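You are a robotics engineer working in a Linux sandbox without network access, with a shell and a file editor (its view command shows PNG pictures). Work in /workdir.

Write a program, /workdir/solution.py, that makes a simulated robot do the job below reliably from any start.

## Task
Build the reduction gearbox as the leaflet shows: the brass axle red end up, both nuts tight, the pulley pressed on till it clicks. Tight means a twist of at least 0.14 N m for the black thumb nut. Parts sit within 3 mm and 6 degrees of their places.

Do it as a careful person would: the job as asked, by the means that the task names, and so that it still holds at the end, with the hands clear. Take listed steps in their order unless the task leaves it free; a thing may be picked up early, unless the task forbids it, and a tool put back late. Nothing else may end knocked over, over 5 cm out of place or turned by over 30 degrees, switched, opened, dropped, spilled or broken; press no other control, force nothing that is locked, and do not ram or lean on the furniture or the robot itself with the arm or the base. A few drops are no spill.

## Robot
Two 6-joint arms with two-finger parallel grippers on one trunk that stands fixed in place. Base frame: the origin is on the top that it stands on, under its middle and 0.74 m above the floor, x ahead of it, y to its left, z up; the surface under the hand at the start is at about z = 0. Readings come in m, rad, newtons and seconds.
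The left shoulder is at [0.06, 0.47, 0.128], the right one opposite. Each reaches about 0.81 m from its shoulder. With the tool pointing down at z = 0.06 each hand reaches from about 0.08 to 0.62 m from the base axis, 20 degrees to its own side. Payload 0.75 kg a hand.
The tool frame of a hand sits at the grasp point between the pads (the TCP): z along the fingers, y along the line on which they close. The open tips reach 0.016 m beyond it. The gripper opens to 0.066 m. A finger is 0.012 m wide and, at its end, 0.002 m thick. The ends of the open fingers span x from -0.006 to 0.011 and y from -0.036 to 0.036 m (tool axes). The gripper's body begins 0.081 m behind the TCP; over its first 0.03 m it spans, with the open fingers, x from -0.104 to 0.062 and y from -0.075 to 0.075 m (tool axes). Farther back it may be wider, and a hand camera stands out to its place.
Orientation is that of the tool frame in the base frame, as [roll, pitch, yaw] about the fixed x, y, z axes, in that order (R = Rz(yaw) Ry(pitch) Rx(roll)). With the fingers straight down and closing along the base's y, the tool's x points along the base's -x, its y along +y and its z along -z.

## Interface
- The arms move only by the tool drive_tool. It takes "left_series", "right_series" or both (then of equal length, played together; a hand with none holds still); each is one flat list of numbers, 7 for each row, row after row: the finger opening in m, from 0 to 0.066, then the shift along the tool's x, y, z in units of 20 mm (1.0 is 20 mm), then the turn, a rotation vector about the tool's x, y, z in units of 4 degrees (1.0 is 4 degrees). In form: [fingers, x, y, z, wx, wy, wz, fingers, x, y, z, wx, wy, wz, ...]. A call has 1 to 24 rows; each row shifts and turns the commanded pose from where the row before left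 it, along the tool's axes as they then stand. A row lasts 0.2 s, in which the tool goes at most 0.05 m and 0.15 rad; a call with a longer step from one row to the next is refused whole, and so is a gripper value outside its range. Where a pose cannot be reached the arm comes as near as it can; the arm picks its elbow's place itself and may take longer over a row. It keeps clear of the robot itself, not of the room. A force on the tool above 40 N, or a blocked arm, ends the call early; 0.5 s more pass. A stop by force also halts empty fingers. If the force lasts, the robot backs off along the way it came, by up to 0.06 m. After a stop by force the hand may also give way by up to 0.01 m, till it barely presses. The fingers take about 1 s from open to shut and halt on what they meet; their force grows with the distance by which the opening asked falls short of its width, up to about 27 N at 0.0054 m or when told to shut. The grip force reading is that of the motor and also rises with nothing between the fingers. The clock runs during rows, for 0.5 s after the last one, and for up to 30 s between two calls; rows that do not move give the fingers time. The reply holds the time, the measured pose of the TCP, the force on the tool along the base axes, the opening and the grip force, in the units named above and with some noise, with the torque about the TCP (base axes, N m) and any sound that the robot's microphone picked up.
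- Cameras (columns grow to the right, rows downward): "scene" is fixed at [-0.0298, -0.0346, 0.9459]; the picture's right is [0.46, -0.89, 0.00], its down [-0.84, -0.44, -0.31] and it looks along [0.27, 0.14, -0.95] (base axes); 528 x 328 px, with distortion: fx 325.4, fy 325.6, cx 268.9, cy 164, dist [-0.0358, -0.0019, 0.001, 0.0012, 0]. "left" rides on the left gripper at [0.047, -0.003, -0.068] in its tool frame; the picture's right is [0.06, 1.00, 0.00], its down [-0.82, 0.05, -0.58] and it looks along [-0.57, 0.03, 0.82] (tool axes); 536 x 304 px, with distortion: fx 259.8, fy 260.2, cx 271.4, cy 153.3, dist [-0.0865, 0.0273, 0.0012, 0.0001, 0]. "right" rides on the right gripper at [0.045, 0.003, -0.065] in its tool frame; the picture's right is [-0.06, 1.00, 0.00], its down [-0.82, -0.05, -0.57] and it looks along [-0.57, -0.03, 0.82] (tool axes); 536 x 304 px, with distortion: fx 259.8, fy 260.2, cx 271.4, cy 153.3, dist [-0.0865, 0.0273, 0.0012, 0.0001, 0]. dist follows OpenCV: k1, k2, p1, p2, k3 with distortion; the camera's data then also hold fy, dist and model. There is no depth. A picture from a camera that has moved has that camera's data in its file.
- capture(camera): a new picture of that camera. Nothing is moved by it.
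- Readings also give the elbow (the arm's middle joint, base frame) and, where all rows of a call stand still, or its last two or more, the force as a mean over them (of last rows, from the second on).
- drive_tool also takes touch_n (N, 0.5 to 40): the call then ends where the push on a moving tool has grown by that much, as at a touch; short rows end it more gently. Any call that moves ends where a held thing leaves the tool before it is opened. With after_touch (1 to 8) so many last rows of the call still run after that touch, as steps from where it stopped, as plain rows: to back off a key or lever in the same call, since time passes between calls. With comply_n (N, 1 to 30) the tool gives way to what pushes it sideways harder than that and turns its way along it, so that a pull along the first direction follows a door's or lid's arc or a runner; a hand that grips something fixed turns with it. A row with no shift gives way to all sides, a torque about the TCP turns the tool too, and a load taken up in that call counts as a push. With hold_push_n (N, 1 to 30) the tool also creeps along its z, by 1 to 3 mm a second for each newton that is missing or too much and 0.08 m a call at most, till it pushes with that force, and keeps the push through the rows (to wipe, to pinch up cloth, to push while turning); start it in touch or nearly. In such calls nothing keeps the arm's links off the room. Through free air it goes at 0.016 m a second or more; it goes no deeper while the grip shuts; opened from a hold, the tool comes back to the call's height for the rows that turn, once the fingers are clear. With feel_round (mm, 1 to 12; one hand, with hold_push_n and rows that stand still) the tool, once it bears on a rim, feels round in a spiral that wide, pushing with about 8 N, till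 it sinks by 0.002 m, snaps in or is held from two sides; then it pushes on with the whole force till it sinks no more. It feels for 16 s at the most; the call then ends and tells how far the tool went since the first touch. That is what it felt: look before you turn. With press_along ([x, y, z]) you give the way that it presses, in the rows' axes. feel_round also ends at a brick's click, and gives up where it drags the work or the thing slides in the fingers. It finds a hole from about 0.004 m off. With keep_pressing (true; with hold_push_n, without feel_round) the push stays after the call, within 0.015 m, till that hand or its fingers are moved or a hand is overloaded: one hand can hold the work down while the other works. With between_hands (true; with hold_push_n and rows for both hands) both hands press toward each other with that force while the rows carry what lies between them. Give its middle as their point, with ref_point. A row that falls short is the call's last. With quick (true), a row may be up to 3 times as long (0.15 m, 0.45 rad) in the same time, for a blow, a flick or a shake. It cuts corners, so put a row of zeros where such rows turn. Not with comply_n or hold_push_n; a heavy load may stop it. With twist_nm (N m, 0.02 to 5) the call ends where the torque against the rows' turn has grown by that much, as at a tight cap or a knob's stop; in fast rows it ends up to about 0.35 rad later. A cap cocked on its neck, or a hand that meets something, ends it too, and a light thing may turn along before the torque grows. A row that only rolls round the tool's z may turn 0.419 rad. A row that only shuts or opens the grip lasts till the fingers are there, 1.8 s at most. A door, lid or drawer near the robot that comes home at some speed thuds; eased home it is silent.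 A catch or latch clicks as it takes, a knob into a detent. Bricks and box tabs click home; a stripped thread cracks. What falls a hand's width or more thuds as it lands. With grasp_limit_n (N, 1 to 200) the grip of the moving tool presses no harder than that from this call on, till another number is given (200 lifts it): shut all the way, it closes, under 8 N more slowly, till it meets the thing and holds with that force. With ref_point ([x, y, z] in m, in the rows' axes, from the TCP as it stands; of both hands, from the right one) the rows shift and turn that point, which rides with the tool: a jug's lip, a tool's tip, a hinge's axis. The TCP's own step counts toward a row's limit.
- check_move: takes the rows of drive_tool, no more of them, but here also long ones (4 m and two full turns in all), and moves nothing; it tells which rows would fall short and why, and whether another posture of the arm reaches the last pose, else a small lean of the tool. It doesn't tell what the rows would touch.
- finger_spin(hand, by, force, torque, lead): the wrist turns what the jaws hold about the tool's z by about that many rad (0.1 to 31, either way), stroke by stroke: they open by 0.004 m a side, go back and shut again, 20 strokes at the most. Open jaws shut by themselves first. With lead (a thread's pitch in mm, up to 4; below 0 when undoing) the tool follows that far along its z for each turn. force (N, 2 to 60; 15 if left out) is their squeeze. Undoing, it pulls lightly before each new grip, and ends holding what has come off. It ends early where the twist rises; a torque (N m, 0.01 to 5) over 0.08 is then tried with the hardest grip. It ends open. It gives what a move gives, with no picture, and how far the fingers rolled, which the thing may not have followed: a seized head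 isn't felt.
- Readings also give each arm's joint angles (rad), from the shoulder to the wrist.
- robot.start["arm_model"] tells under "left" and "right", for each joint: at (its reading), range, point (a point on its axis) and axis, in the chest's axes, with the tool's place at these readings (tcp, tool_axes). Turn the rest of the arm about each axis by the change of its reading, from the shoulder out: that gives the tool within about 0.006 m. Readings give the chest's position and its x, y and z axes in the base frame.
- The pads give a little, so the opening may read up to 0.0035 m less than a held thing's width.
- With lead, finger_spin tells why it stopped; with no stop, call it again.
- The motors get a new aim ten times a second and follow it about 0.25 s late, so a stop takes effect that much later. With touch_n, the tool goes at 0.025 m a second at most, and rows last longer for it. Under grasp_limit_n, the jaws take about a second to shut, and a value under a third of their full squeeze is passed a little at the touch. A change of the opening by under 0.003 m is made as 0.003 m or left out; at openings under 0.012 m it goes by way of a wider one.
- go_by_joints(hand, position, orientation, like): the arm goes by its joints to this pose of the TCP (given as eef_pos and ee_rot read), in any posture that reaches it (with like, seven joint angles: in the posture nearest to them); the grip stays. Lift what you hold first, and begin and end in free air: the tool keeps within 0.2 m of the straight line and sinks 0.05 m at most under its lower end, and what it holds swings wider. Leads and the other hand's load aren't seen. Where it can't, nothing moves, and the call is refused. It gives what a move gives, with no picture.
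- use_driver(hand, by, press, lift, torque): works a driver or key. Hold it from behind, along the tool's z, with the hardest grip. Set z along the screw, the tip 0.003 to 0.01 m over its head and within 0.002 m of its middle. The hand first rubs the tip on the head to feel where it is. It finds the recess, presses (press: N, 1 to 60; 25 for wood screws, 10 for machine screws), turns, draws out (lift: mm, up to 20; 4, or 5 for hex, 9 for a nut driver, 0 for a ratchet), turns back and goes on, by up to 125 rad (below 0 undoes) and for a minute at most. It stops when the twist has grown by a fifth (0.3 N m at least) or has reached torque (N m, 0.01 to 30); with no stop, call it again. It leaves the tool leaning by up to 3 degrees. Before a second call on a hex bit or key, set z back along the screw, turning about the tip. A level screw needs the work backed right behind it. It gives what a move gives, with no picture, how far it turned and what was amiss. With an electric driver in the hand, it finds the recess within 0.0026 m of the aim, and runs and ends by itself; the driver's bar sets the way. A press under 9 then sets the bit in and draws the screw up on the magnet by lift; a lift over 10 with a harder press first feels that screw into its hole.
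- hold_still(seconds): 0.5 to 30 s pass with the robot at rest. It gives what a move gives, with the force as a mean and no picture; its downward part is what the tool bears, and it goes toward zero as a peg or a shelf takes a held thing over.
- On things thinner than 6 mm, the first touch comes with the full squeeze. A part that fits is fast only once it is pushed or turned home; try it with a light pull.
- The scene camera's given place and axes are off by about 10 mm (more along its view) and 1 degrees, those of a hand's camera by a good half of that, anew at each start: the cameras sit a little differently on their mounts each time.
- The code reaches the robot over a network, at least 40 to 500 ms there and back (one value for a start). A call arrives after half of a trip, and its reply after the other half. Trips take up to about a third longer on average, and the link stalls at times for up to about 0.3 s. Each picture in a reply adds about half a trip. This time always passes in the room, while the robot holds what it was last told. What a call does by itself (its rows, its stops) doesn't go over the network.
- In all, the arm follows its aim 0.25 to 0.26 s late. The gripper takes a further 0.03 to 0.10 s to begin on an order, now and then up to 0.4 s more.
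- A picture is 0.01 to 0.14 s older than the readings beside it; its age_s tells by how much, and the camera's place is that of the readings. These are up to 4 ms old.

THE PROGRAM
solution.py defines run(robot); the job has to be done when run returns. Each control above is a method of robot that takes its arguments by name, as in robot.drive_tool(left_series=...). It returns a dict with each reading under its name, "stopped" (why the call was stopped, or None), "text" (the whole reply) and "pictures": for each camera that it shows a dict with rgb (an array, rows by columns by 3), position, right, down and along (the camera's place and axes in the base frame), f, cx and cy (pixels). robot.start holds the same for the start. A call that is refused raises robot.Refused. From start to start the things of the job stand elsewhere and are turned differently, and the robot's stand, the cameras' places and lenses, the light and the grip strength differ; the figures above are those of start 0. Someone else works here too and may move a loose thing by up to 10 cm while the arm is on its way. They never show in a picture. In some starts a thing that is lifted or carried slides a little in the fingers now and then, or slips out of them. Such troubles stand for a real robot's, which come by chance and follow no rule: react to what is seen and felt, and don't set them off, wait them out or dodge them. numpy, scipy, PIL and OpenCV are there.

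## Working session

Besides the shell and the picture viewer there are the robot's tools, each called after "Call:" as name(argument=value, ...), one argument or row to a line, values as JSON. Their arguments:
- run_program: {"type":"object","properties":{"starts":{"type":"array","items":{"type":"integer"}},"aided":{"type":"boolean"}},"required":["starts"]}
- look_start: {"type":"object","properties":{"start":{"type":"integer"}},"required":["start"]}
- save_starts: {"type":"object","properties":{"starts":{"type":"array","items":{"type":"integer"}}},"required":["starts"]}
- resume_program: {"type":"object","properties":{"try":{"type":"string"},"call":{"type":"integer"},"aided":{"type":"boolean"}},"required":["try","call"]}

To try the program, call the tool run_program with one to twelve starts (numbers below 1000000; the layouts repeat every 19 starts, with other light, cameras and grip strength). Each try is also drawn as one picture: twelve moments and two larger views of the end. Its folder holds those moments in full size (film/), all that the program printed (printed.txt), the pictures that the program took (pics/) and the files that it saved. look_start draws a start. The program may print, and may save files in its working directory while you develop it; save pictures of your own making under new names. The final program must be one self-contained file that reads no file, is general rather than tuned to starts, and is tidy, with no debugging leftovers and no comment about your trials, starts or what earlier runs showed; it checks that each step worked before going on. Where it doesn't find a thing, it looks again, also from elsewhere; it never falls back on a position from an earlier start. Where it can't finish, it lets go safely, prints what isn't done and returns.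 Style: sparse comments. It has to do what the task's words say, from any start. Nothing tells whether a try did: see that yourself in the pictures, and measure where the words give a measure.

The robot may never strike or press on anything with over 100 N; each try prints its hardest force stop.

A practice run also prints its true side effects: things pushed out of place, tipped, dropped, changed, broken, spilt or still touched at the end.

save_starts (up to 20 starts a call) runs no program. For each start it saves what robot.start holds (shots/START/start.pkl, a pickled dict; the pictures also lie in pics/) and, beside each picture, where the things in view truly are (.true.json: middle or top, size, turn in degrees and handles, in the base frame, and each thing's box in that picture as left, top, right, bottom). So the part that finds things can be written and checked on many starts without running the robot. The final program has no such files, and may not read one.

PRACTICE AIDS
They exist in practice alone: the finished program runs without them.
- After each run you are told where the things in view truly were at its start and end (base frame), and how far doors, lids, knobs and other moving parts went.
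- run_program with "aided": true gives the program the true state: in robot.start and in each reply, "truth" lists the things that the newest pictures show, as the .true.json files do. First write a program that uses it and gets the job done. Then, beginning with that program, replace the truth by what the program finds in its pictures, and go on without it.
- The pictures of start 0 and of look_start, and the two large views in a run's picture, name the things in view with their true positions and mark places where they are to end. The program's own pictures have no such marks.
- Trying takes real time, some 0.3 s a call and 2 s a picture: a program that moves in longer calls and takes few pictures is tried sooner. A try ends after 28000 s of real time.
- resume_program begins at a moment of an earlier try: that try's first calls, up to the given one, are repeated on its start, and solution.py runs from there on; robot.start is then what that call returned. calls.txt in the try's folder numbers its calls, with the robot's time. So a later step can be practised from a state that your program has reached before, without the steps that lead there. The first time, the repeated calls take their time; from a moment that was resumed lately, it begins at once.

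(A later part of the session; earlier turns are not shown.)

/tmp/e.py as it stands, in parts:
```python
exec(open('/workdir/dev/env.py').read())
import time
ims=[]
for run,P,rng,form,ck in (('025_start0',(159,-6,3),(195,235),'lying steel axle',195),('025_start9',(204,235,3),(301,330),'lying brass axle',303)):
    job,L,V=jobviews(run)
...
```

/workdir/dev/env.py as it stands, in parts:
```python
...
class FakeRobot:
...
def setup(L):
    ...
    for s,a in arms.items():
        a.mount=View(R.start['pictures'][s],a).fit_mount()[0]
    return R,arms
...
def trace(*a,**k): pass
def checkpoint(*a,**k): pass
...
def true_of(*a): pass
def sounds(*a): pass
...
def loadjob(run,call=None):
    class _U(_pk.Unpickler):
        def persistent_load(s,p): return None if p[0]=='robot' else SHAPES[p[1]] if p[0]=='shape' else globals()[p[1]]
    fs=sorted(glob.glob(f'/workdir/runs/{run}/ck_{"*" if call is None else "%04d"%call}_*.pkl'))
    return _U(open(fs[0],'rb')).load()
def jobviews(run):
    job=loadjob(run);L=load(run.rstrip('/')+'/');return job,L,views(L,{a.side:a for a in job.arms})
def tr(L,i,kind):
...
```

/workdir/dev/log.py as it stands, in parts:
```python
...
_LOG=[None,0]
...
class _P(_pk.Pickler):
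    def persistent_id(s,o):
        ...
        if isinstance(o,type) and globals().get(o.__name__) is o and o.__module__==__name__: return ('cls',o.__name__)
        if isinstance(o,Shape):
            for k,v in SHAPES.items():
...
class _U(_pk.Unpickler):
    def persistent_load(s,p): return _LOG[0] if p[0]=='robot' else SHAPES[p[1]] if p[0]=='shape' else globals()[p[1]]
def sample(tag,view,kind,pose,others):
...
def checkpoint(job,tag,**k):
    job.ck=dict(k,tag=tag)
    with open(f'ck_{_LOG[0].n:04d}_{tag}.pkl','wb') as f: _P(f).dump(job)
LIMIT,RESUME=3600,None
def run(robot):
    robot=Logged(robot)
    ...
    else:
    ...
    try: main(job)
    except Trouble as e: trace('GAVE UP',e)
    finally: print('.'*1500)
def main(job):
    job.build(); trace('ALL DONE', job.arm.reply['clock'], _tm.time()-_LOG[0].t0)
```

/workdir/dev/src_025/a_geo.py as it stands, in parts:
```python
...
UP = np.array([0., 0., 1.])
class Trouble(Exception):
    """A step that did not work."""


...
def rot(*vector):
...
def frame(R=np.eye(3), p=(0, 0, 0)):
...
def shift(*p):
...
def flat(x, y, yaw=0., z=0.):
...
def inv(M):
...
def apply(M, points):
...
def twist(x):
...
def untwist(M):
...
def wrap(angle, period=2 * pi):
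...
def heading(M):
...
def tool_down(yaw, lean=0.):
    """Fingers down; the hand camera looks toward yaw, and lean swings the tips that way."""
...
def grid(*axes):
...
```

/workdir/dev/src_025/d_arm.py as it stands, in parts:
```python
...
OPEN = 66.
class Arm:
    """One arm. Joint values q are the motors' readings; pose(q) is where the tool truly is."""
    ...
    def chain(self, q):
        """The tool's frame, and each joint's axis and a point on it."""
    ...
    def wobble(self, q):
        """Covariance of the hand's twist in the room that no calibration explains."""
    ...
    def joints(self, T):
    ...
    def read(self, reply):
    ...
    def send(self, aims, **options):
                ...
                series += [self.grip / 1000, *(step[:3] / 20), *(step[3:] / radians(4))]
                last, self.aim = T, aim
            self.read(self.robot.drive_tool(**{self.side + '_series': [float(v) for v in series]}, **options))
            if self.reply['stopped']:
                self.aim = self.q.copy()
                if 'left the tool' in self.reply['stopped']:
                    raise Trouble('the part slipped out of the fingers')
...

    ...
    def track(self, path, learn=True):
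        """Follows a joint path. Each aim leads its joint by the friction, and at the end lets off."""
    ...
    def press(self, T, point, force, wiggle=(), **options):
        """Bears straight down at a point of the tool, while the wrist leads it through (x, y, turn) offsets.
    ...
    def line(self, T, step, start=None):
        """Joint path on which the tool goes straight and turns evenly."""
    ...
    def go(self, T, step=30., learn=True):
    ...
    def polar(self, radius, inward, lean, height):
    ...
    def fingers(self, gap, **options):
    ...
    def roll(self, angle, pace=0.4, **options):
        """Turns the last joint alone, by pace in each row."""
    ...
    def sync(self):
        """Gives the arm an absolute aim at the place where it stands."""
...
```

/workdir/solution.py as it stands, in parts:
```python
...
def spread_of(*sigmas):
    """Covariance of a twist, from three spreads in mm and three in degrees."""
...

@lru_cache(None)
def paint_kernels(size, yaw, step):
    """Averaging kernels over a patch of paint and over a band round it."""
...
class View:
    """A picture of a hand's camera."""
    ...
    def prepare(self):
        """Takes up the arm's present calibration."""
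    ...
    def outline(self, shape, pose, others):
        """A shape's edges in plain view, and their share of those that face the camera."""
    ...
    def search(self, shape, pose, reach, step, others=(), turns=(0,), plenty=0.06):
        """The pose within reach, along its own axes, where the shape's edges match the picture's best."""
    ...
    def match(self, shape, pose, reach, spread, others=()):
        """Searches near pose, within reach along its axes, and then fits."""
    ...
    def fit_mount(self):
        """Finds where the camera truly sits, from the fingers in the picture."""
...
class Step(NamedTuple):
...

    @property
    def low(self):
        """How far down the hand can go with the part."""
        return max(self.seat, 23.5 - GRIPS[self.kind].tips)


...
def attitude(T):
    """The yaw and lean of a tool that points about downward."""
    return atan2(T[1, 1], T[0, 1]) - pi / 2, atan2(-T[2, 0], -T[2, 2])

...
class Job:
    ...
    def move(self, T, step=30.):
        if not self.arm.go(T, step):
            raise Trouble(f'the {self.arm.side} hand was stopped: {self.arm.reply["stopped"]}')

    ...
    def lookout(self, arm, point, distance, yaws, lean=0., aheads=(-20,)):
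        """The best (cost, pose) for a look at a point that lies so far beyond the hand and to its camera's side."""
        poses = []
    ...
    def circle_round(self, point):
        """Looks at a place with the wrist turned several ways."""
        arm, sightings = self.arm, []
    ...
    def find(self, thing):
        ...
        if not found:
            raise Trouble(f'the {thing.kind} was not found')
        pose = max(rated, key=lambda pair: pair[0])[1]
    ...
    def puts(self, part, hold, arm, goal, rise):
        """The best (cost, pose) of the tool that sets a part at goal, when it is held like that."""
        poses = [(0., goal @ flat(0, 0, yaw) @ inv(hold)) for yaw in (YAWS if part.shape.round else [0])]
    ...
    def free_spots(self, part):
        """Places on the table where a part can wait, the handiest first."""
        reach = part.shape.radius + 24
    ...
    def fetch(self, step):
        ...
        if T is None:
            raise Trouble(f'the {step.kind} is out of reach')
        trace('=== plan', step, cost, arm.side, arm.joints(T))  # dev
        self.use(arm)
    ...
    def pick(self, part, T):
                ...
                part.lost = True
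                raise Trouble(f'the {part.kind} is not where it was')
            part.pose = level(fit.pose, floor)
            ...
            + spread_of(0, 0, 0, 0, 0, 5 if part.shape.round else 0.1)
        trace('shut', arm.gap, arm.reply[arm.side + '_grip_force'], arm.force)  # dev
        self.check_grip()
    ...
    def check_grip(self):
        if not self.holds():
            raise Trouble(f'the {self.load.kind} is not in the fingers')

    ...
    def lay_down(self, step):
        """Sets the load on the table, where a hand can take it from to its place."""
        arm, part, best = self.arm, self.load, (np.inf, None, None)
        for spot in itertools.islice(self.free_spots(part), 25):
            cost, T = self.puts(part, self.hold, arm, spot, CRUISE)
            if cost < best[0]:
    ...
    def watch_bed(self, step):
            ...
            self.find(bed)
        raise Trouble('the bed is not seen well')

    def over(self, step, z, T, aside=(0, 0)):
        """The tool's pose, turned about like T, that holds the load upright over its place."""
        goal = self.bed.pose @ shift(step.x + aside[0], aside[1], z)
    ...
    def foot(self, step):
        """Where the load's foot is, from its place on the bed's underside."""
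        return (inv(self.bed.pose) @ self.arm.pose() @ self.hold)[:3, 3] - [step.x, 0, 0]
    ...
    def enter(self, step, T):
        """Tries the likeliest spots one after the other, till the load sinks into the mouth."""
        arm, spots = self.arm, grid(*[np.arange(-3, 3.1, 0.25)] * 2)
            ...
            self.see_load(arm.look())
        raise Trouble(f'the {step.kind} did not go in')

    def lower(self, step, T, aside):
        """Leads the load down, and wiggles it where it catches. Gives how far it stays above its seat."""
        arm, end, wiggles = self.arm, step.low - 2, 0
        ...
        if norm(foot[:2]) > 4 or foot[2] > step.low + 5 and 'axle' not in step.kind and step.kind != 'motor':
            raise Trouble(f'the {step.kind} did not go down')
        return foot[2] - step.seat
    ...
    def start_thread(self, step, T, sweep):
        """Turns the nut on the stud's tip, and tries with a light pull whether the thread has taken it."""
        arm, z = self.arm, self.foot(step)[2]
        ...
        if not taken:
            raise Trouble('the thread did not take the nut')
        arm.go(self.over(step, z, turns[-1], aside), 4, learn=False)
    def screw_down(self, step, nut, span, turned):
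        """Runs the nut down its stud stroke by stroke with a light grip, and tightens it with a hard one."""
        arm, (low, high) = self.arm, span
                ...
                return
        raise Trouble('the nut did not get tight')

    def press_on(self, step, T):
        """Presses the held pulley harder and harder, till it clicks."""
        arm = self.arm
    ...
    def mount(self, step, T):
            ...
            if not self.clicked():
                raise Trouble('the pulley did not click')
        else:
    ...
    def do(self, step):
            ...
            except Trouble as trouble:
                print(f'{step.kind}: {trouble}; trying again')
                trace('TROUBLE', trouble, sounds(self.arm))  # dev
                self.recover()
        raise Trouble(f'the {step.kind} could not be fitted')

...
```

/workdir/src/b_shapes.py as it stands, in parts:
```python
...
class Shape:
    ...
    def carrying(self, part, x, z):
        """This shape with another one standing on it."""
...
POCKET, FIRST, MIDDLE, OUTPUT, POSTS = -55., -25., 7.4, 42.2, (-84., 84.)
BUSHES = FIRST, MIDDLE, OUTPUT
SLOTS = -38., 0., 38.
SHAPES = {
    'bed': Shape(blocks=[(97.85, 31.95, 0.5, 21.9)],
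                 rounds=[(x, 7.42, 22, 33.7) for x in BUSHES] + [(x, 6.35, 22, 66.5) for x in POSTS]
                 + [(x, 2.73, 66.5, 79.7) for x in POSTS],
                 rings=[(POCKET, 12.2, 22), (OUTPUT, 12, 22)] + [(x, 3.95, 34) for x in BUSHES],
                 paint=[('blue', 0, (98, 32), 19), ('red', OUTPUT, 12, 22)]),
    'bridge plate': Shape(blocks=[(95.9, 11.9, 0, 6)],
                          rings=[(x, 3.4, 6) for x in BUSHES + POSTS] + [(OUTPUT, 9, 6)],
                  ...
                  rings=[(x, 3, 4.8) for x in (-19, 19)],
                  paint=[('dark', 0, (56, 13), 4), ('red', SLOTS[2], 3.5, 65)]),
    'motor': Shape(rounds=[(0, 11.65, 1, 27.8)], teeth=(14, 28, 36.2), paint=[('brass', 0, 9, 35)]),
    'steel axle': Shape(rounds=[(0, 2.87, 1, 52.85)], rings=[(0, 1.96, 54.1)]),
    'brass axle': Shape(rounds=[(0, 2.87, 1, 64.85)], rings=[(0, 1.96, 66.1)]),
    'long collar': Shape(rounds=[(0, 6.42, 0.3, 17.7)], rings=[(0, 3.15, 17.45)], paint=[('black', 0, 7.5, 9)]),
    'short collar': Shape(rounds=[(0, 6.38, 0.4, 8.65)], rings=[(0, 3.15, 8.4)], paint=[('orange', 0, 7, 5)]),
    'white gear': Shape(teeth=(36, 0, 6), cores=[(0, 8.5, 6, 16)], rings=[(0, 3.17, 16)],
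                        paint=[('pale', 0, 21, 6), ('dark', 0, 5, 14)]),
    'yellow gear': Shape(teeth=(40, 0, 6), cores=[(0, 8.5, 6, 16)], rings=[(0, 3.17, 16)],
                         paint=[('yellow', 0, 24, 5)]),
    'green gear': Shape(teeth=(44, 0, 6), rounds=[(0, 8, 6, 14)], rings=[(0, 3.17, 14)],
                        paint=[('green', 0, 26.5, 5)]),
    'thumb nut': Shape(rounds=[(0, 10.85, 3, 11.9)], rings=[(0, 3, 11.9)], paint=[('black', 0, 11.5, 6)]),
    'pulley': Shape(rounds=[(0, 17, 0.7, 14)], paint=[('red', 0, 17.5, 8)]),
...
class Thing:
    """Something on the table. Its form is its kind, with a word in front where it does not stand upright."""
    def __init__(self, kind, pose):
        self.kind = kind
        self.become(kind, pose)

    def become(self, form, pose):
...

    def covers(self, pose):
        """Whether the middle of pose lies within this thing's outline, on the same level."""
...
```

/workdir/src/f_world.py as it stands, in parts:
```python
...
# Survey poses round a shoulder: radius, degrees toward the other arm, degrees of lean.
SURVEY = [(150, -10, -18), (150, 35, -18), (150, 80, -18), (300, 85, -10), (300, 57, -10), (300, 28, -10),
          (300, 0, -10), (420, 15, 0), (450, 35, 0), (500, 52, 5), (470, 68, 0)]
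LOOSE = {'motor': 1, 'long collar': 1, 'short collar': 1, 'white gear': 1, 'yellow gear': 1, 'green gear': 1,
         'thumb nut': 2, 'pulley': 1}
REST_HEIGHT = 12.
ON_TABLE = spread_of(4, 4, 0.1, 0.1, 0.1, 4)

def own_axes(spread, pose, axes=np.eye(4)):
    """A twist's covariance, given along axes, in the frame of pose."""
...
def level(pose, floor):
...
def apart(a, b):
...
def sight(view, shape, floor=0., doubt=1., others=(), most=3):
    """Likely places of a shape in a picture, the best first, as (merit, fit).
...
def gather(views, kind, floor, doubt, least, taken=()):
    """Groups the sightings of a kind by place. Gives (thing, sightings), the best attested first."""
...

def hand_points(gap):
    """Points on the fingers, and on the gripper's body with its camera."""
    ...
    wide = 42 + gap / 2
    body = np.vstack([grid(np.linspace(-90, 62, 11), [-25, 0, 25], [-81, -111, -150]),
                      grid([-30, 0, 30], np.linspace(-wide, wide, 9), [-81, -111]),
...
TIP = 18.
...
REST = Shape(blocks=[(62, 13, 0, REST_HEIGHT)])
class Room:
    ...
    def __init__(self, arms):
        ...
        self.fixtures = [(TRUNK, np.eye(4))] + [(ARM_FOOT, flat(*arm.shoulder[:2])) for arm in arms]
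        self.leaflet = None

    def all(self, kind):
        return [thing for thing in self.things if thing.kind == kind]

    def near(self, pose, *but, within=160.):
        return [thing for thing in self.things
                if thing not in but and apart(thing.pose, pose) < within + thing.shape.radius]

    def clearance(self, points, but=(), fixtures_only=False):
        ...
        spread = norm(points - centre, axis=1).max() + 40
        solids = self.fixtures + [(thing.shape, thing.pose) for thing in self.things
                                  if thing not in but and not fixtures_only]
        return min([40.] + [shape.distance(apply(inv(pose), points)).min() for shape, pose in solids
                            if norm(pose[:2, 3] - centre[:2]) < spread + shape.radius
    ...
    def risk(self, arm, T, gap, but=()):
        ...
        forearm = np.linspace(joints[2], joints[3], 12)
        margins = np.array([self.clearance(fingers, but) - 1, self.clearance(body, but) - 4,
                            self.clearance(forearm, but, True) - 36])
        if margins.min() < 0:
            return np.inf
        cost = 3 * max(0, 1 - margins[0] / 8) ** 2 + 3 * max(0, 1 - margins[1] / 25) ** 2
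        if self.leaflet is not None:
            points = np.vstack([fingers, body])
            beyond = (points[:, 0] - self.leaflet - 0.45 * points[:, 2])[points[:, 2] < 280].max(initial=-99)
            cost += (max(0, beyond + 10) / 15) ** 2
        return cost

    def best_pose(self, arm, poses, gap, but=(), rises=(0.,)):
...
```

```bash
cd /workdir && python - <<'E'
import re
p='src/f_world.py'; s=open(p).read()
s=s.replace("""SURVEY = [(150, -10, -18), (150, 35, -18), (150, 80, -18), (300, 85, -10), (300, 57, -10), (300, 28, -10),
          (300, 0, -10), (420, 15, 0), (450, 35, 0), (500, 52, 5), (470, 68, 0)]
LOOSE = {'motor': 1, 'long collar': 1, 'short collar': 1, 'white gear': 1, 'yellow gear': 1, 'green gear': 1,
         'thumb nut': 2, 'pulley': 1}
REST_HEIGHT = 12.
""","""SURVEY = [(150, -10, -18), (205, 35, -27), (205, 80, -27), (300, 85, -10), (300, 57, -10), (300, 28, -10),
          (300, 0, -10), (420, 15, 0), (450, 35, 0), (500, 52, 5), (470, 68, 0)]
LOOSE = {'rack': 1, 'green gear': 1, 'yellow gear': 1, 'pulley': 1, 'white gear': 1, 'thumb nut': 2, 'short collar': 1,
         'long collar': 1, 'motor': 1}
REST_HEIGHT, BED_HEIGHT = 12., 22.
""")
s=s.replace("""def hand_points(gap):""","""@lru_cache(None)
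def hand_points(gap):""")
s=s.replace("np.linspace(-90, 62, 11)","np.linspace(-104, 62, 12)")
s=s.replace("""        self.leaflet = None

    def all(self, kind):
        return [thing for thing in self.things if thing.kind == kind]

    def near(self, pose, *but, within=160.):
        return [thing for thing in self.things
                if thing not in but and apart(thing.pose, pose) < within + thing.shape.radius]
""","""        self.leaflet, self.wall = np.inf, max(arm.shoulder[1] for arm in arms) + 25

    def furnish(self, bridge):
        \"\"\"The bridge's rest, the leaflet behind it and the wall on the left keep their places to one another.\"\"\"
        self.fixtures.append((REST, level(bridge.pose, 0)))
        self.leaflet, self.wall = bridge.pose[0, 3] + 75, max(self.wall, bridge.pose[1, 3] + 545)

    def all(self, kind):
        return [thing for thing in self.things if thing.kind == kind]

    def known(self, *but):
        return [thing for thing in self.things if thing not in but and not thing.lost]

    def near(self, thing):
        return [other for other in self.known(thing) if apart(other.pose, thing.pose) < 160 + other.shape.radius]
""")
s=s.replace("""        solids = self.fixtures + [(thing.shape, thing.pose) for thing in self.things
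                                  if thing not in but and not fixtures_only]
""","""        solids = self.fixtures + [(thing.shape, thing.pose) for thing in self.known(*but) if not fixtures_only]
""")
s=s.replace("""        margins = np.array([self.clearance(fingers, but) - 1, self.clearance(body, but) - 4,
                            self.clearance(forearm, but, True) - 36])
        if margins.min() < 0:
            return np.inf
        cost = 3 * max(0, 1 - margins[0] / 8) ** 2 + 3 * max(0, 1 - margins[1] / 25) ** 2
        if self.leaflet is not None:
            points = np.vstack([fingers, body])
            beyond = (points[:, 0] - self.leaflet - 0.45 * points[:, 2])[points[:, 2] < 280].max(initial=-99)
            cost += (max(0, beyond + 10) / 15) ** 2
        return cost
""","""        margins = np.array([self.clearance(fingers, but) - 1, min(self.clearance(body, but), body[:, 2].min()) - 4,
                            self.clearance(forearm, but, True) - 36, self.wall - joints[2, 1]])
        if margins.min() < 0:
            return np.inf
        points = np.vstack([fingers, body])
        beyond = (points[:, 0] - self.leaflet - 0.45 * points[:, 2])[points[:, 2] < 280].max(initial=-99)
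        return 3 * max(0, 1 - margins[0] / 8) ** 2 + 3 * max(0, 1 - margins[1] / 25) ** 2 + (max(0, beyond + 10) / 15) ** 2
""")
open(p,'w').write(s)

p='src/d_arm.py'; s=open(p).read()
s=s.replace("""                last, self.aim = T, aim
            self.read(self.robot.drive_tool(**{self.side + '_series': [float(v) for v in series]}, **options))
            if self.reply['stopped']:
                self.aim = self.q.copy()
""","""                last = T
            self.read(self.robot.drive_tool(**{self.side + '_series': [float(v) for v in series]}, **options))
            self.aim = aim
            if self.reply['stopped']:
                self.aim = self.q.copy()
""")
open(p,'w').write(s)

p='src/a_geo.py'; s=open(p).read()
s=s.replace('''    """A step that did not work."""
''','''    """Something that did not work, and may be tried again."""


class Impasse(Exception):
    """Something that ends the job."""
''')
open(p,'w').write(s)

p='src/b_shapes.py'; s=open(p).read()
s=s.replace("""        self.kind = kind
        self.become(kind, pose)
""","""        self.kind, self.home = kind, pose
        self.become(kind, pose)
""")
s=s.replace("""    def covers(self, pose):""","""    @property
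    def lying(self):
        return self.form != self.kind

    def covers(self, pose):""")
open(p,'w').write(s)
E
cat > src/g_job.py <<'E'


# ---------------------------------------------------------------- moving and looking

CRUISE = 112.
PARKED = 210, 0, 0, 220
YAWS = np.radians(np.arange(0, 360, 15))


class Scout:
    """Moves the hands about the table and finds the things on it."""

    def __init__(self, robot):
        self.robot = robot
        self.arms = [Arm(robot, side) for side in ('right', 'left')]
        self.arm = self.arms[0]
        self.room = Room(self.arms)
        self.views = []
        self.bed = self.load = self.hold = None

    def move(self, T, step=30.):
        self.follow(self.arm.line(T, step))

    def follow(self, path):
        if not self.arm.track(path):
            raise Trouble(f'the {self.arm.side} hand was stopped: {self.arm.reply["stopped"]}')

    def bulk(self, T):
        """Points on the hand and on its load."""
        load = [apply(self.hold, lump) for lump in self.load.shape.lumps] if self.load else []
        return apply(T, np.vstack([*hand_points(self.arm.grip), *load]))

    def raised(self, T, height=CRUISE):
        return shift(0, 0, max(0, height - self.bulk(T)[:, 2].min())) @ T

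    def passable(self, q):
        T = self.arm.pose(q)
        points = self.bulk(T)
        return (min(self.room.clearance(points, [self.load]), points[:, 2].min()) > 12
                and self.room.risk(self.arm, T, self.arm.grip, [self.load]) < 30)

    def travel(self, T):
        """Goes over everything to T. A load stays close above the table as far as its way is open."""
        arm = self.arm
        if self.load and self.bulk(arm.pose())[:, 2].min() < 60:
            path = arm.line(frame(T[:3, :3], (*T[:2, 3], arm.pose()[2, 3])), 25)
            free = list(itertools.takewhile(self.passable, path))
            if len(free) > 2 or len(free) == len(path):
                self.follow(free)
            if len(free) == len(path):
                return self.move(T, 20)
        start, end = self.raised(arm.pose()), self.raised(T)
        if start[2, 3] > arm.pose()[2, 3] + 5:
            self.move(start, 20)
        if not all(map(self.passable, arm.line(end, 30)[:-1])):
            middle = [260, np.clip((start[1, 3] + end[1, 3]) / 2, *sorted(arm.shoulder[1] * np.array([0.3, 0.8]))),
                      max(start[2, 3], end[2, 3]) + 20]
            for M in (start, end):
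                self.move(frame(M[:3, :3], middle), 40)
        self.move(end, 40)
        if end[2, 3] > T[2, 3]:
            self.move(T, 20)

    def settle(self, T, tolerance):
        for _ in range(3):
            self.move(T, 10)
            miss = self.arm.pose()[:3, 3] - T[:3, 3]
            if norm(miss * [1, 1, 0.6]) < tolerance or self.arm.force[2] > 3:
                break
        trace('settled', _ + 1, miss, self.arm.force)  # dev

    def park(self):
        self.travel(self.arm.polar(*PARKED))

    def use(self, arm):
        if arm is not self.arm:
            self.park()
            self.arm = arm

    def look(self):
        view = self.arm.look()
        if self.load:
            self.load.pose = view.tool @ self.hold
        return view

    def lookout(self, arm, point, distance, yaws, lean, aheads):
        """The best (cost, pose) for a look at a point that lies so far beyond the hand and to its camera's side."""
        poses = []
        for yaw, tried, ahead in itertools.product(yaws, (-25, -15, -5, 5, 15), aheads):
            R = tool_down(yaw, radians(tried))
            poses.append((abs(tried - lean) / 10 + abs(ahead - aheads[0]) / 50 + abs(wrap(yaw - yaws[0], pi)),
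                          frame(R, point - R @ [ahead, 0, distance])))
        return self.room.best_pose(arm, poses, arm.grip, [self.load])

    def look_at(self, point, distance, yaws, lean=0., aheads=(-20,), arms=(), limit=30.):
        """A picture of a point by the handiest of these arms, or None where it is out of reach."""
        cost, T, arm = min(((*self.lookout(arm, point, distance, yaws, lean, aheads), arm) for arm in arms or [self.arm]),
                           key=lambda option: option[0] + 2 * (option[2] is not self.arm))
        if cost > limit:
            return None
        self.use(arm)
        self.travel(self.raised(T) if self.load else T)
        return self.look()

    @staticmethod
    def doubt(view, pose, times):
        return ON_TABLE + own_axes(view.arm.wobble(view.q), pose) * times ** 2

    # ------------------------------------------------------------ the survey

    def sweep(self, arms, height):
        for arm in arms:
            for spot in SURVEY:
                self.use(arm)
                try:
                    self.travel(arm.polar(*spot, height))
                except Trouble:
                    continue
                yield self.look()

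    def survey(self):
        """Calibrates both arms and their cameras, and maps the table."""
        for self.arm in self.arms[::-1]:
            self.arm.sync()
            self.arm.mount = View(self.robot.start['pictures'][self.arm.side], self.arm).fit_mount()[0]
            self.move(self.arm.polar(*PARKED), 40)
        for height in (200, 245):
            self.views += self.sweep(self.arms, height)
            sightings = self.make_map()
            if all(len(self.room.all(kind)) == count for kind, count in LOOSE.items()):
                break
        if not self.room.all('rack'):
            raise Impasse('the bed, the bridge plate or the rack was not found')
        bridge, rack = self.room.all('bridge plate') + self.room.all('rack')
        self.room.furnish(bridge)
        axles = {x: Thing(kind, rack.pose @ shift(x, 0, 4)) for x, kind in SLOTS.items()}
        self.room.things += axles.values()
        for arm in self.arms[::-1]:
            self.use(arm)
            target = min(self.bed, bridge, key=lambda thing: norm(thing.pose[:3, 3] - arm.shoulder) - 60 * (thing is self.bed))
            sightings += self.circle_round(target.pose[:3, 3])
        self.calibrate(sightings)
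        for x, axle in axles.items():
            axle.pose = axle.home = rack.pose @ shift(x, 0, 4)
        for kind, count in LOOSE.items():
            for _ in range(count - len(self.room.all(kind))):
                self.room.things.append(Thing(kind, self.bed.pose))
                self.room.things[-1].lost = True
        for arm in self.arms: trace('calib', arm.side, np.degrees(arm.errors), untwist(arm.offset) * [1, 1, 1, 57, 57, 57])  # dev
        for thing in self.room.things: trace('  found', thing.kind, thing.pose[:2, 3], sum(s[1] is thing for s in sightings))  # dev

    def calibrate(self, sightings):
        calibrate(sightings)
        for view in self.views:
            view.prepare()

    def make_map(self):
        for arm in self.arms:
            own = [view.fit_mount() for view in self.views[::2] if view.arm is arm]
            twists = [untwist(mount @ inv(arm.mount)) for mount, fit in own if fit.support > 0.85]
            arm.mount = twist(np.median(twists or [np.zeros(6)], 0)) @ arm.mount
        for view in self.views:
            view.prepare()
        beds, bridges = gather(self.views, 'bed', 0, 8, 0.6), gather(self.views, 'bridge plate', REST_HEIGHT, 8, 0.6)
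        if not beds or not bridges:
            return []
        self.bed = beds[0][0]
        self.room.things, sightings = [self.bed, bridges[0][0]], beds[0][1] + bridges[0][1]
        self.calibrate(sightings)
        for kind, count in LOOSE.items():
            for thing, seen in gather(self.views, kind, 0, 1.5, 0.5, self.room.things)[:count]:
                self.room.things.append(thing)
                sightings += seen
        self.calibrate(sightings)
        return sightings

    def circle_round(self, point):
        """Looks at a place with the wrist turned several ways."""
        outward, sightings = atan2(*(point - self.arm.shoulder)[1::-1]), []
        for turn, lean in ((-130, -10), (-70, 5), (0, 15), (70, -15), (130, 0)):
            try:
                view = self.look_at(point, 140, [outward + radians(turn)], lean, (20, -15, 55), limit=8)
            except Trouble:
                continue
            for thing in self.room.things if view else []:
                others = self.room.near(thing)
                if thing.shape.paint and norm(thing.pose[:3, 3] - view.eye) < 350 \
                        and view.outline(thing.shape, thing.pose, others)[1] > (0.9 if thing.shape.round else 0.4):
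                    fit = view.match(thing.shape, thing.pose, (7, 7, 0), self.doubt(view, thing.pose, 5), others)
                    if fit.support > 0.6:
                        sightings.append((view, thing, fit))
        return sightings

    # ------------------------------------------------------------ things that are gone from their places

    def find(self, thing):
        """Looks for a thing round the place where it was last seen, and then all over the table."""
        arms = [self.arm] if self.load else sorted(self.arms, key=lambda arm: arm is not self.arm)
        for height in (190, 150):
            tried = []
            nearby = (self.look_at(thing.pose[:3, 3] + [x, y, 0], height, YAWS[::2] + pi / 2 * bool(y), arms=arms)
                      for x, y in ((0, 0), (-70, 0), (70, 0), (0, -70), (0, 70)))
            for view in filter(None, itertools.chain(nearby, self.sweep(arms, height + 10))):
                for _, _, pose in self.candidates(view, thing)[:2]:
                    if all(apart(pose, other) > 12 for other in tried):
                        tried.append(pose)
                        if self.examine(thing, pose, arms):
                            return
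        raise Impasse(f'the {thing.kind} was not found')

    def candidates(self, view, thing):
        """Where and how a thing may be, by a picture: (merit, form, pose), the best first."""
        known, found = self.room.known(thing), []
        if 'axle' in thing.kind and view.outline(SHAPES[thing.kind], thing.home, known)[1] > 0.5:
            fit = view.match(SHAPES[thing.kind], thing.home, (4, 4, 0), self.doubt(view, thing.home, 1.5), known)
            found.append((fit.support, thing.kind, level(fit.pose, thing.home[2, 3])))
        floors = {'bed': [0], 'bridge plate': [0, REST_HEIGHT]}.get(thing.kind, [0, BED_HEIGHT])
        for form, floor in itertools.product((thing.kind, 'lying ' + thing.kind), floors):
            if form not in SHAPES or not SHAPES[form].paint:
                continue
            for merit, fit in sight(view, SHAPES[form], floor, 1.5, known, 5):
                pose = level(fit.pose, floor)
                borne = floor != BED_HEIGHT or self.bed.covers(level(pose, 10))
                if merit > 0.42 and borne and not any(other.covers(pose) for other in known) \
                        and (form == thing.kind or self.earlier(SHAPES[form], pose) < 0.7 * fit.support):
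                    found.append((merit, form, pose))
        found = sorted((item for item in found if item[0] > 0.42), key=lambda item: -item[0])
        trace('search', thing.kind, [(round(m, 2), f, p[:3, 3].round(), round(heading(p), 2)) for m, f, p in found], 'true', true_of(thing.kind, thing.pose), view=view, fits=[(SHAPES[f], p, known) for m, f, p in found])  # dev
        return found

    def earlier(self, shape, pose):
        """How well a shape fits that place in the survey's pictures, from before anything was dropped."""
        views = sorted((view for view in self.views if view.outline(shape, pose, ())[1] > 0.8),
                       key=lambda view: norm(view.eye - pose[:3, 3]))
        return np.median([view.match(shape, pose, (3, 3, 0), self.doubt(view, pose, 1.5)).support
                          for view in views[:3]] or [0])

    def examine(self, thing, place, arms):
        """Takes close looks at a place from several sides; the thing is there if two of them agree."""
        seen, pairs = [], []
        for turn in (pi / 2, pi / 4, 0):
            view = self.look_at(place[:3, 3], 110 + thing.shape.radius / 2, YAWS[::2] + heading(place) + turn, arms=arms)
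            new = [item for item in self.candidates(view, thing) if apart(item[2], place) < 40] if view else []
            pairs += [(a[0] + b[0], *max(a, b, key=lambda item: item[0])[1:]) for a in new for b in seen
                      if a[1] == b[1] and norm(a[2][:3, 3] - b[2][:3, 3]) < 6]
            seen += new
            if not seen or any(merit > 1.4 for merit, _, _ in pairs):
                break
        if pairs:
            thing.become(*max(pairs, key=lambda pair: pair[0])[1:])
        return bool(pairs)


# ---------------------------------------------------------------- taking and laying down

class Grip(NamedTuple):
    """How a part is held: its width there, the heights of the fingertips and of the grip's top, and where along it."""
    width: float
    tips: float
    top: float
    along: float = 0.


class Step(NamedTuple):
    """A part's place along the bed, and its foot's height when seated, when let go and when it first meets the bed."""
    kind: str
    x: float
    seat: float
    low: float
    mouth: float


GRIPS = {'motor': Grip(24, 8, 27), 'steel axle': Grip(6, 26, 48), 'brass axle': Grip(6, 28, 50),
         'long collar': Grip(13, 3, 18), 'short collar': Grip(13, 1.2, 9), 'white gear': Grip(18, 7.2, 16),
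         'yellow gear': Grip(18, 7.2, 16), 'green gear': Grip(16, 7.2, 14), 'bridge plate': Grip(24, -2, 6),
         'thumb nut': Grip(22, 2.5, 12), 'pulley': Grip(34, 2, 14),
         'lying motor': Grip(24, 3, 21, 1), 'lying steel axle': Grip(6, -0.7, 6, 8), 'lying brass axle': Grip(6, -0.7, 6, 4),
         'lying long collar': Grip(13, 0.5, 12, 2), 'lying short collar': Grip(13, 0.5, 12),
         'lying thumb nut': Grip(22, 3, 19), 'lying pulley': Grip(34, 8, 26)}
STEPS = [Step('motor', POCKET, 6, 15.5, 22), Step('steel axle', FIRST, 22, 22, 34), Step('steel axle', MIDDLE, 22, 22, 34),
         Step('brass axle', OUTPUT, 22, 22, 34), Step('long collar', OUTPUT, 34, 34, 88),
         Step('short collar', MIDDLE, 34, 34, 76), Step('white gear', FIRST, 34, 34, 76),
         Step('yellow gear', MIDDLE, 43, 43, 76), Step('green gear', OUTPUT, 52, 52, 88), Step('bridge plate', 0, 67, 67, 88),
         Step('thumb nut', POSTS[0], 73, 78, 81), Step('thumb nut', POSTS[1], 73, 78, 81), Step('pulley', OUTPUT, 77, 77, 88)]
TWO_WAY = 'steel axle', 'long collar', 'short collar'
SPARE = 12.
AWKWARD = 8.
STEEP = radians(25)


def attitude(T):
    """The yaw and lean of a tool that points about downward."""
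    return atan2(T[1, 1], T[0, 1]) - pi / 2, atan2(-T[2, 0], -T[2, 2])


def slant(hold):
    """The angle between a held part's axis and the fingers."""
    return atan2(-hold[0, 2], -hold[2, 2])


def tilted(hold, angle, pivot):
    return shift(*pivot) @ frame(rot(0, angle, 0)) @ inv(shift(*pivot)) @ hold


def grasp_pose(form, pose, yaw, lean):
    """The tool's pose that holds a part which is at pose."""
    grip, R = GRIPS[form], tool_down(yaw, lean)
    tips = grip.tips if form.startswith('lying') else max(grip.tips, 1.2 - pose[2, 3])
    pad = R @ [0 if form == 'thumb nut' else 2, 0, TIP - (grip.top - tips) / 2]
    lowest = min((R @ [x, 0, TIP])[2] for x in (-3, 9))
    return frame(R, (*(apply(pose, [grip.along, 0, 0]) - pad)[:2], pose[2, 3] + tips - lowest))


class Handler(Scout):
    """Takes parts up, watches them in the fingers and lays them down."""

    def __init__(self, robot):
        super().__init__(robot)
        self.taken = self.hold_spread = self.hold_support = None

    def grasps(self, arm, part, pose, lean):
        """The best (cost, pose) of the tool round a part; steeply leaning fingers point to a lying part's foot."""
        yaws = YAWS if part.shape.round else heading(pose) + np.array([0, pi])
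        if part.lying and abs(lean) > STEEP:
            yaws = [heading(pose) + pi * (lean > 0)]
        poses = [(0., grasp_pose(part.form, pose, yaw, lean)) for yaw in yaws]
        return self.room.best_pose(arm, poses, GRIPS[part.kind].width + SPARE, [part], (0, 15, CRUISE - pose[2, 3]))

    def puts(self, part, hold, arm, goal, rise, spins=YAWS):
        """The best (cost, pose) of the tool that sets a part at goal, when it is held like that."""
        poses = [(0., goal @ flat(0, 0, spin) @ inv(hold)) for spin in (spins if SHAPES[part.kind].round else [0])]
        return self.room.best_pose(arm, poses, GRIPS[part.kind].width + SPARE, [part], (0, 15, rise))

    def delivers(self, part, hold, arm, step):
        return self.puts(part, hold, arm, self.bed.pose @ shift(step.x, 0, step.low), step.mouth - step.low + 45)

    def plan(self, part, pose, step=None):
        """The best (cost, arm, tool's pose, part's pose) to take a part, so that it can go to the place of a step.

        A lying axle is taken slantwise and goes straight to its bush; other lying parts are stood up first.
        """
        leans = {lean: (lean / 14) ** 2 + 0.3 * (lean < 0) for lean in (0, 8, -8, 16, -16, 24, -24, 32, -32)}
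        if part.lying:
            leans = {35: 0, -35: 1.5, 40: 1.5, -30: 3} if step else {0: 5, 12: 6, -12: 6}
        elif step and step.kind == 'thumb nut':
            leans = {0: 0}
        poses = [pose, pose @ flat(0, 0, pi)] if part.lying and part.kind in TWO_WAY else [pose]
        best = np.inf, None, None, None
        for (lean, cost), arm, pose in itertools.product(leans.items(), self.arms, poses):
            cost += 0.1 * (arm is not self.arm)
            if cost < best[0]:
                taking, T = self.grasps(arm, part, pose, radians(lean))
                cost += taking
                if cost < best[0] and step and (not part.lying or 'axle' in part.kind):
                    cost += self.delivers(part, inv(T) @ pose @ part.shape.rest, arm, step)[0]
                if cost < best[0]:
                    best = cost, arm, T, pose
        return best

    def fetch(self, step, patience):
        """Takes up the part for a step; one that no hand can bring there is taken to be passed on."""
        parts = self.room.all(step.kind)
        for part in parts:
            if part.lost:
                self.find(part)
        parts = [part for part in parts if part.lying] or parts
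        plans = [(*self.plan(part, part.pose, step), part) for part in parts]
        if min(plan[0] for plan in plans) > patience:
            plans += [(*self.plan(part, part.pose), part) for part in parts if part.lying or 'axle' not in part.kind]
        cost, arm, T, pose, part = min(plans, key=lambda plan: plan[0])
        if T is None:
            raise Trouble(f'the {step.kind} is out of reach')
        trace('=== plan', step, part.form, cost, arm.side, 'lean', np.degrees(attitude(T)[1]), arm.joints(T))  # dev
        part.pose = pose
        self.use(arm)
        self.pick(part, T)

    def pick(self, part, T):
        arm, grip, floor = self.arm, GRIPS[part.form], part.pose[2, 3]
        (yaw, lean), others = attitude(T), self.room.near(part)
        self.travel(T @ shift(0, 0, -max(50, (CRUISE + TIP - T[2, 3]) / cos(lean))))
        for rise in (None, part.shape.height - grip.tips + 10, 5, 0):
            if rise is not None:
                if arm.grip == OPEN:
                    arm.fingers(grip.width + SPARE)
                if not part.shape.round:
                    yaw += wrap(heading(part.pose) - yaw, pi)
                self.settle(shift(0, 0, rise) @ grasp_pose(part.form, part.pose, yaw, lean), 3 if rise else 1)
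            view = self.look()
            reach = 6 if rise is None or rise > 5 else 2.5
            fit = view.match(part.shape, part.pose, (reach, reach, 0), self.doubt(view, part.pose, 1.5), others)
            trace('sees', part.form, fit.support, fit.seen, untwist(inv(part.pose) @ fit.pose) * [1, 1, 1, 57, 57, 57], 'in tool', (inv(view.tool) @ fit.pose)[:3, 3], 'true', true_of(part.kind, fit.pose), view=view, fits=[(part.shape, fit.pose, others)])  # dev
            if fit.support < 0.33:
                part.lost = True
                raise Trouble(f'the {part.kind} is not where it was')
            part.pose = level(fit.pose, floor)
        arm.fingers(0, grasp_limit_n=200)
        trace('shut', arm.gap, arm.reply[arm.side + '_grip_force'], arm.force)  # dev
        hold = inv(view.tool) @ fit.pose
        if abs(lean) > STEEP:
            hold = hold @ part.shape.rest
            part.become(part.kind, view.tool @ hold)
        self.take(part, hold)
        self.move(shift(0, 0, 34) @ arm.pose(), 8)
        self.see_load(self.look())
        if 'axle' not in part.kind and abs(lean) < STEEP and (self.askew() or self.slid() > 2.5):
            self.set_down(level(part.pose, floor) @ inv(self.hold), floor)
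            raise Trouble(f'the {part.kind} slid in the fingers')

    def take(self, part, hold):
        """Notes a new load, which the pads have centred and squared."""
        axis = hold[:3, 0 if part.lying else 2]
        hold = frame(rot(*np.cross(axis, axis * [1, 0, 1])) @ hold[:3, :3], hold[:3, 3] * [1, 0, 1])
        self.load, self.hold, self.taken, self.hold_support = part, hold, hold, 1.
        self.hold_spread = own_axes(spread_of(0.6, 0.25, 0.6, 0.4, 1.5, 1), hold, frame(p=hold[:3, 3])) \
            + spread_of(0, 0, 0, 0, 0, 5 if part.shape.round else 0.1)
        self.check_grip()

    def holds(self):
        return -4.5 < self.arm.gap - GRIPS[self.load.kind].width < 2.5

    def check_grip(self):
        if not self.holds():
            raise Trouble(f'the {self.load.kind} is not in the fingers')

    def slid(self):
        return (self.hold - self.taken)[2, 3]

    def askew(self):
        return abs(slant(self.hold) - slant(self.taken)) > radians(10) or self.hold_support < 0.33

    def see_load(self, view):
        """Measures how the part sits in the fingers, where it may have slid down or tilted."""
        self.check_grip()
        shape = self.load.shape
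        fit = view.match(shape, view.tool @ self.hold, (1, 1, 0), self.hold_spread)
        if fit.support < max(0.45, 0.88 * self.hold_support):
            least, axes = fit.support + 0.05, flat(0, 0, attitude(view.tool)[0])
            for tilt in np.radians([0, -8, 8, -16, 16, -24, 24, -32, 32]):
                pose = shift(0, 0, -4) @ view.tool @ tilted(self.hold, tilt, (2, 0, TIP - 7))
                pose = view.search(shape, pose, (2, 0, 6), 1., axes=axes)
                other = view.match(shape, pose, (0.5, 0.5, 0.5), self.hold_spread * 3)
                if other.support > least:
                    fit, least = other, other.support + 0.02
        self.hold_support = fit.support
        trace('held', view.gap, fit.support, fit.seen, 'moved', (inv(view.tool) @ fit.pose - self.hold)[:3, 3], 'up', np.degrees((inv(view.tool) @ fit.pose)[:2, 2]), 'est', fit.pose[:3, 3], 'true', true_of(self.load.kind, fit.pose), view=view, fits=[(self.load.shape, fit.pose, [])])  # dev
        if fit.support > 0.4:
            self.hold = inv(view.tool) @ fit.pose
        self.load.pose = view.tool @ self.hold

    def free_spots(self, part):
        """Places on the table where a part can wait, the handiest first."""
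        reach = part.shape.radius + 24
        patch = grid(*[np.linspace(-reach, reach, 9)] * 2, [3])
        patch = patch[norm(patch, axis=1) < reach + 1]
        handy = (part.pose[:2, 3] + 3 * np.array([250, 0])) / 4
        for x, y in sorted(grid(range(140, 381, 30), range(-150, 331, 30)), key=lambda spot: norm(spot - handy)):
            if self.room.clearance(patch + [x, y, 0], [part]) > 3:
                yield flat(x, y, heading(self.bed.pose))

    def lay_down(self, step):
        """Sets the load on the table, where a hand can take it from to its place.

        A part that is held slantwise is let go a little short of upright, and rocks onto its foot.
        """
        arm, part, best = self.arm, self.load, (np.inf, None)
        angle = 0 if part.lying else slant(self.hold)
        hold = tilted(self.hold, np.clip(angle, -0.66, 0.66) - angle, self.hold[:3, 3])
        for spot in itertools.islice(self.free_spots(part), 25):
            for pose in (spot @ flat(0, 0, turn) for turn in (YAWS[::3] if part.lying else [0])):
                cost, T = self.puts(part, hold, arm, pose, CRUISE, [0] if part.lying else YAWS)
                if cost < best[0]:
                    cost += min(self.plan(part, pose, step)[0], 50)
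                    best = min(best, (cost, T), key=lambda option: option[0])
            if best[0] < 4:
                break
        trace('=== lay down', part.form, best[0], None if best[1] is None else best[1][:3, 3])  # dev
        if best[1] is None:
            raise Trouble(f'there is no place to lay the {part.kind} down')
        self.set_down(best[1], 0)

    def set_down(self, T, floor):
        part = self.load
        self.travel(self.raised(T, floor + 14))
        self.see_load(self.look())
        lowest = min(apply(T @ self.hold, lump)[:, 2].min() for lump in part.shape.lumps)
        self.arm.go(self.raised(shift(0, 0, floor - 2 - lowest) @ T, -2), 4, learn=False)
        trace('set down', (self.arm.pose() @ self.hold)[:3, 3], self.arm.force)  # dev
        part.pose = level(self.arm.pose() @ self.hold, floor)
        self.let_go(GRIPS[part.kind].width + SPARE, 40)

    def let_go(self, gap, rise):
        self.load = None
        self.arm.fingers(gap)
        self.move(shift(0, 0, rise) @ self.arm.pose(), 10)
        self.arm.fingers(OPEN)


# ---------------------------------------------------------------- the assembly

THREAD = 6.
TIGHT = 0.23


class Job(Handler):
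    """Fits the parts to the bed. A part that has been let go on its place is placed, till it is seen to be home."""

    def __init__(self, robot):
        super().__init__(robot)
        self.placed, self.felt_home = None, False
        self.done = self.relays = self.turned = 0

    def see_bed(self, view, spread, reach):
        bed, others = self.bed, [part for part in (self.load, self.placed) if part]
        fit = view.match(bed.shape, bed.pose, (1, 1, 0), spread, others)
        if reach:
            other = view.match(bed.shape, bed.pose, (reach, reach, 0), spread, others)
            fit = other if other.support > fit.support + 0.05 else fit
        trace('bed', fit.support, fit.seen, untwist(inv(bed.pose) @ fit.pose) * [1, 1, 1, 57, 57, 57], 'at', fit.pose[:3, 3], 'true', true_of('bed', fit.pose), view=view, fits=[(bed.shape, fit.pose, others)])  # dev
        if fit.support < 0.4 or fit.seen < 0.12:
            return fit._replace(spread=spread)
        bed.pose = fit.pose
        return fit

    def watch_bed(self, step):
        """Makes sure where the bed is, by looks at the whole of it."""
        bed = self.bed
        for attempt in range(4):
            if attempt == 2:
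                self.find(bed)
            bed.pose = level(bed.pose, 0)
            yaws = heading(bed.pose) + pi / 2 + attempt % 2 * 0.6 + YAWS[::2]
            view = self.look_at(apply(bed.pose, [step.x / 2, 0, BED_HEIGHT]), 150, yaws, aheads=(-10,))
            if view and self.see_bed(view, self.doubt(view, bed.pose, 2), 7).support > 0.55:
                bed.pose = level(bed.pose, 0)
                return
        raise Trouble('the bed is not seen well')

    def over(self, step, z, T, aside=(0, 0)):
        """The tool's pose, turned about like T, that holds the load upright over its place."""
        goal = self.bed.pose @ shift(step.x + aside[0], aside[1], z)
        if self.load.shape.round:
            goal = goal @ flat(0, 0, heading(inv(goal) @ T @ self.hold))
        return goal @ inv(self.hold)

    def foot(self, step):
        """Where the load's foot is, from its place on the bed's underside."""
        return (inv(self.bed.pose) @ self.arm.pose() @ self.hold)[:3, 3] - [step.x, 0, 0]

    def approach(self, step, T, watched):
        """Comes down to the mouth from look to look. The bridge would hide the bed, so it comes from the sides."""
        stations = [(0, max(100, step.mouth + 35)), (0, step.mouth + 14), (0, step.mouth + 5)]
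        if not self.load.shape.round:
            stations[:2] = (45, step.mouth + 20), (-45, step.mouth + 20)
        spread = None
        for aside, z in stations:
            goal = self.over(step, z, T, (0, aside))
            if spread is None:
                self.travel(goal)
            else:
                self.move(goal, 12)
            view = self.look()
            self.see_load(view)
            if spread is None:
                fit = self.see_bed(view, self.doubt(view, self.bed.pose, 2) * (0.25 if watched else 1), 3 if watched else 7)
            else:
                fit = self.see_bed(view, spread + own_axes(self.arm.wobble(view.q), self.bed.pose) * 0.3, 0)
            if fit.support < 0.33 < fit.seen or spread is None and not watched and (fit.support < 0.55 or fit.seen < 0.2):
                raise Trouble('the bed is not seen where it was')
            spread = fit.spread

    def enter(self, step, T):
        """Tries the likeliest spots one after the other, till the load sinks into the mouth."""
        arm, spots = self.arm, grid(*[np.arange(-3, 3.1, 0.25)] * 2)
        gaps = norm(spots[:, None] - spots, axis=2)
        belief = (1 + (spots ** 2).sum(1) / 1.5) ** -2.5
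        rim, depth = step.mouth, 1.2 if step.kind == 'thumb nut' else 2.5
        for attempt in range(9):
            aside = spots[((gaps < 0.9) @ belief).argmax()]
            if attempt:
                self.move(self.over(step, step.mouth + 4, T, aside), 4)
                self.see_load(self.look())
            for _ in range(3):
                self.move(self.over(step, step.mouth + 3, T, aside), 4)
                trace('hover', aside, self.foot(step) - [0, 0, step.mouth])  # dev
                if norm(self.foot(step)[:2] - aside) < 0.6:
                    break
            for z in step.mouth - np.array([0, 2.5, 5]):
                arm.go(self.over(step, z, T, aside), 4, learn=False)
                foot = self.foot(step)
                trace('  down', z - step.mouth, foot - [0, 0, step.mouth], arm.force, sounds(arm))  # dev
                if z == step.mouth:
                    touched = foot[:2]
                if foot[2] > z + 2.3 and foot[2] > rim - depth:
                    break
            if foot[2] <= rim - depth:
                return (aside + foot[:2]) / 2
            rim = np.clip(foot[2], rim, step.mouth + 1.2)
            belief *= 1 - 0.85 * np.exp(-(norm(spots - touched, axis=1) / 0.9) ** 4)
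        raise Trouble(f'the {step.kind} did not go in')

    def lower(self, step, T, aside):
        """Leads the load down, and wiggles it where it catches."""
        arm, end, wiggles = self.arm, step.low - 2, 0
        turn = 0.1 if self.load.shape.round else 0.015
        z = self.foot(step)[2]
        while z > end:
            z = max(end, z - 5)
            arm.go(self.over(step, z, T, aside), 4, learn=False)
            foot = self.foot(step)
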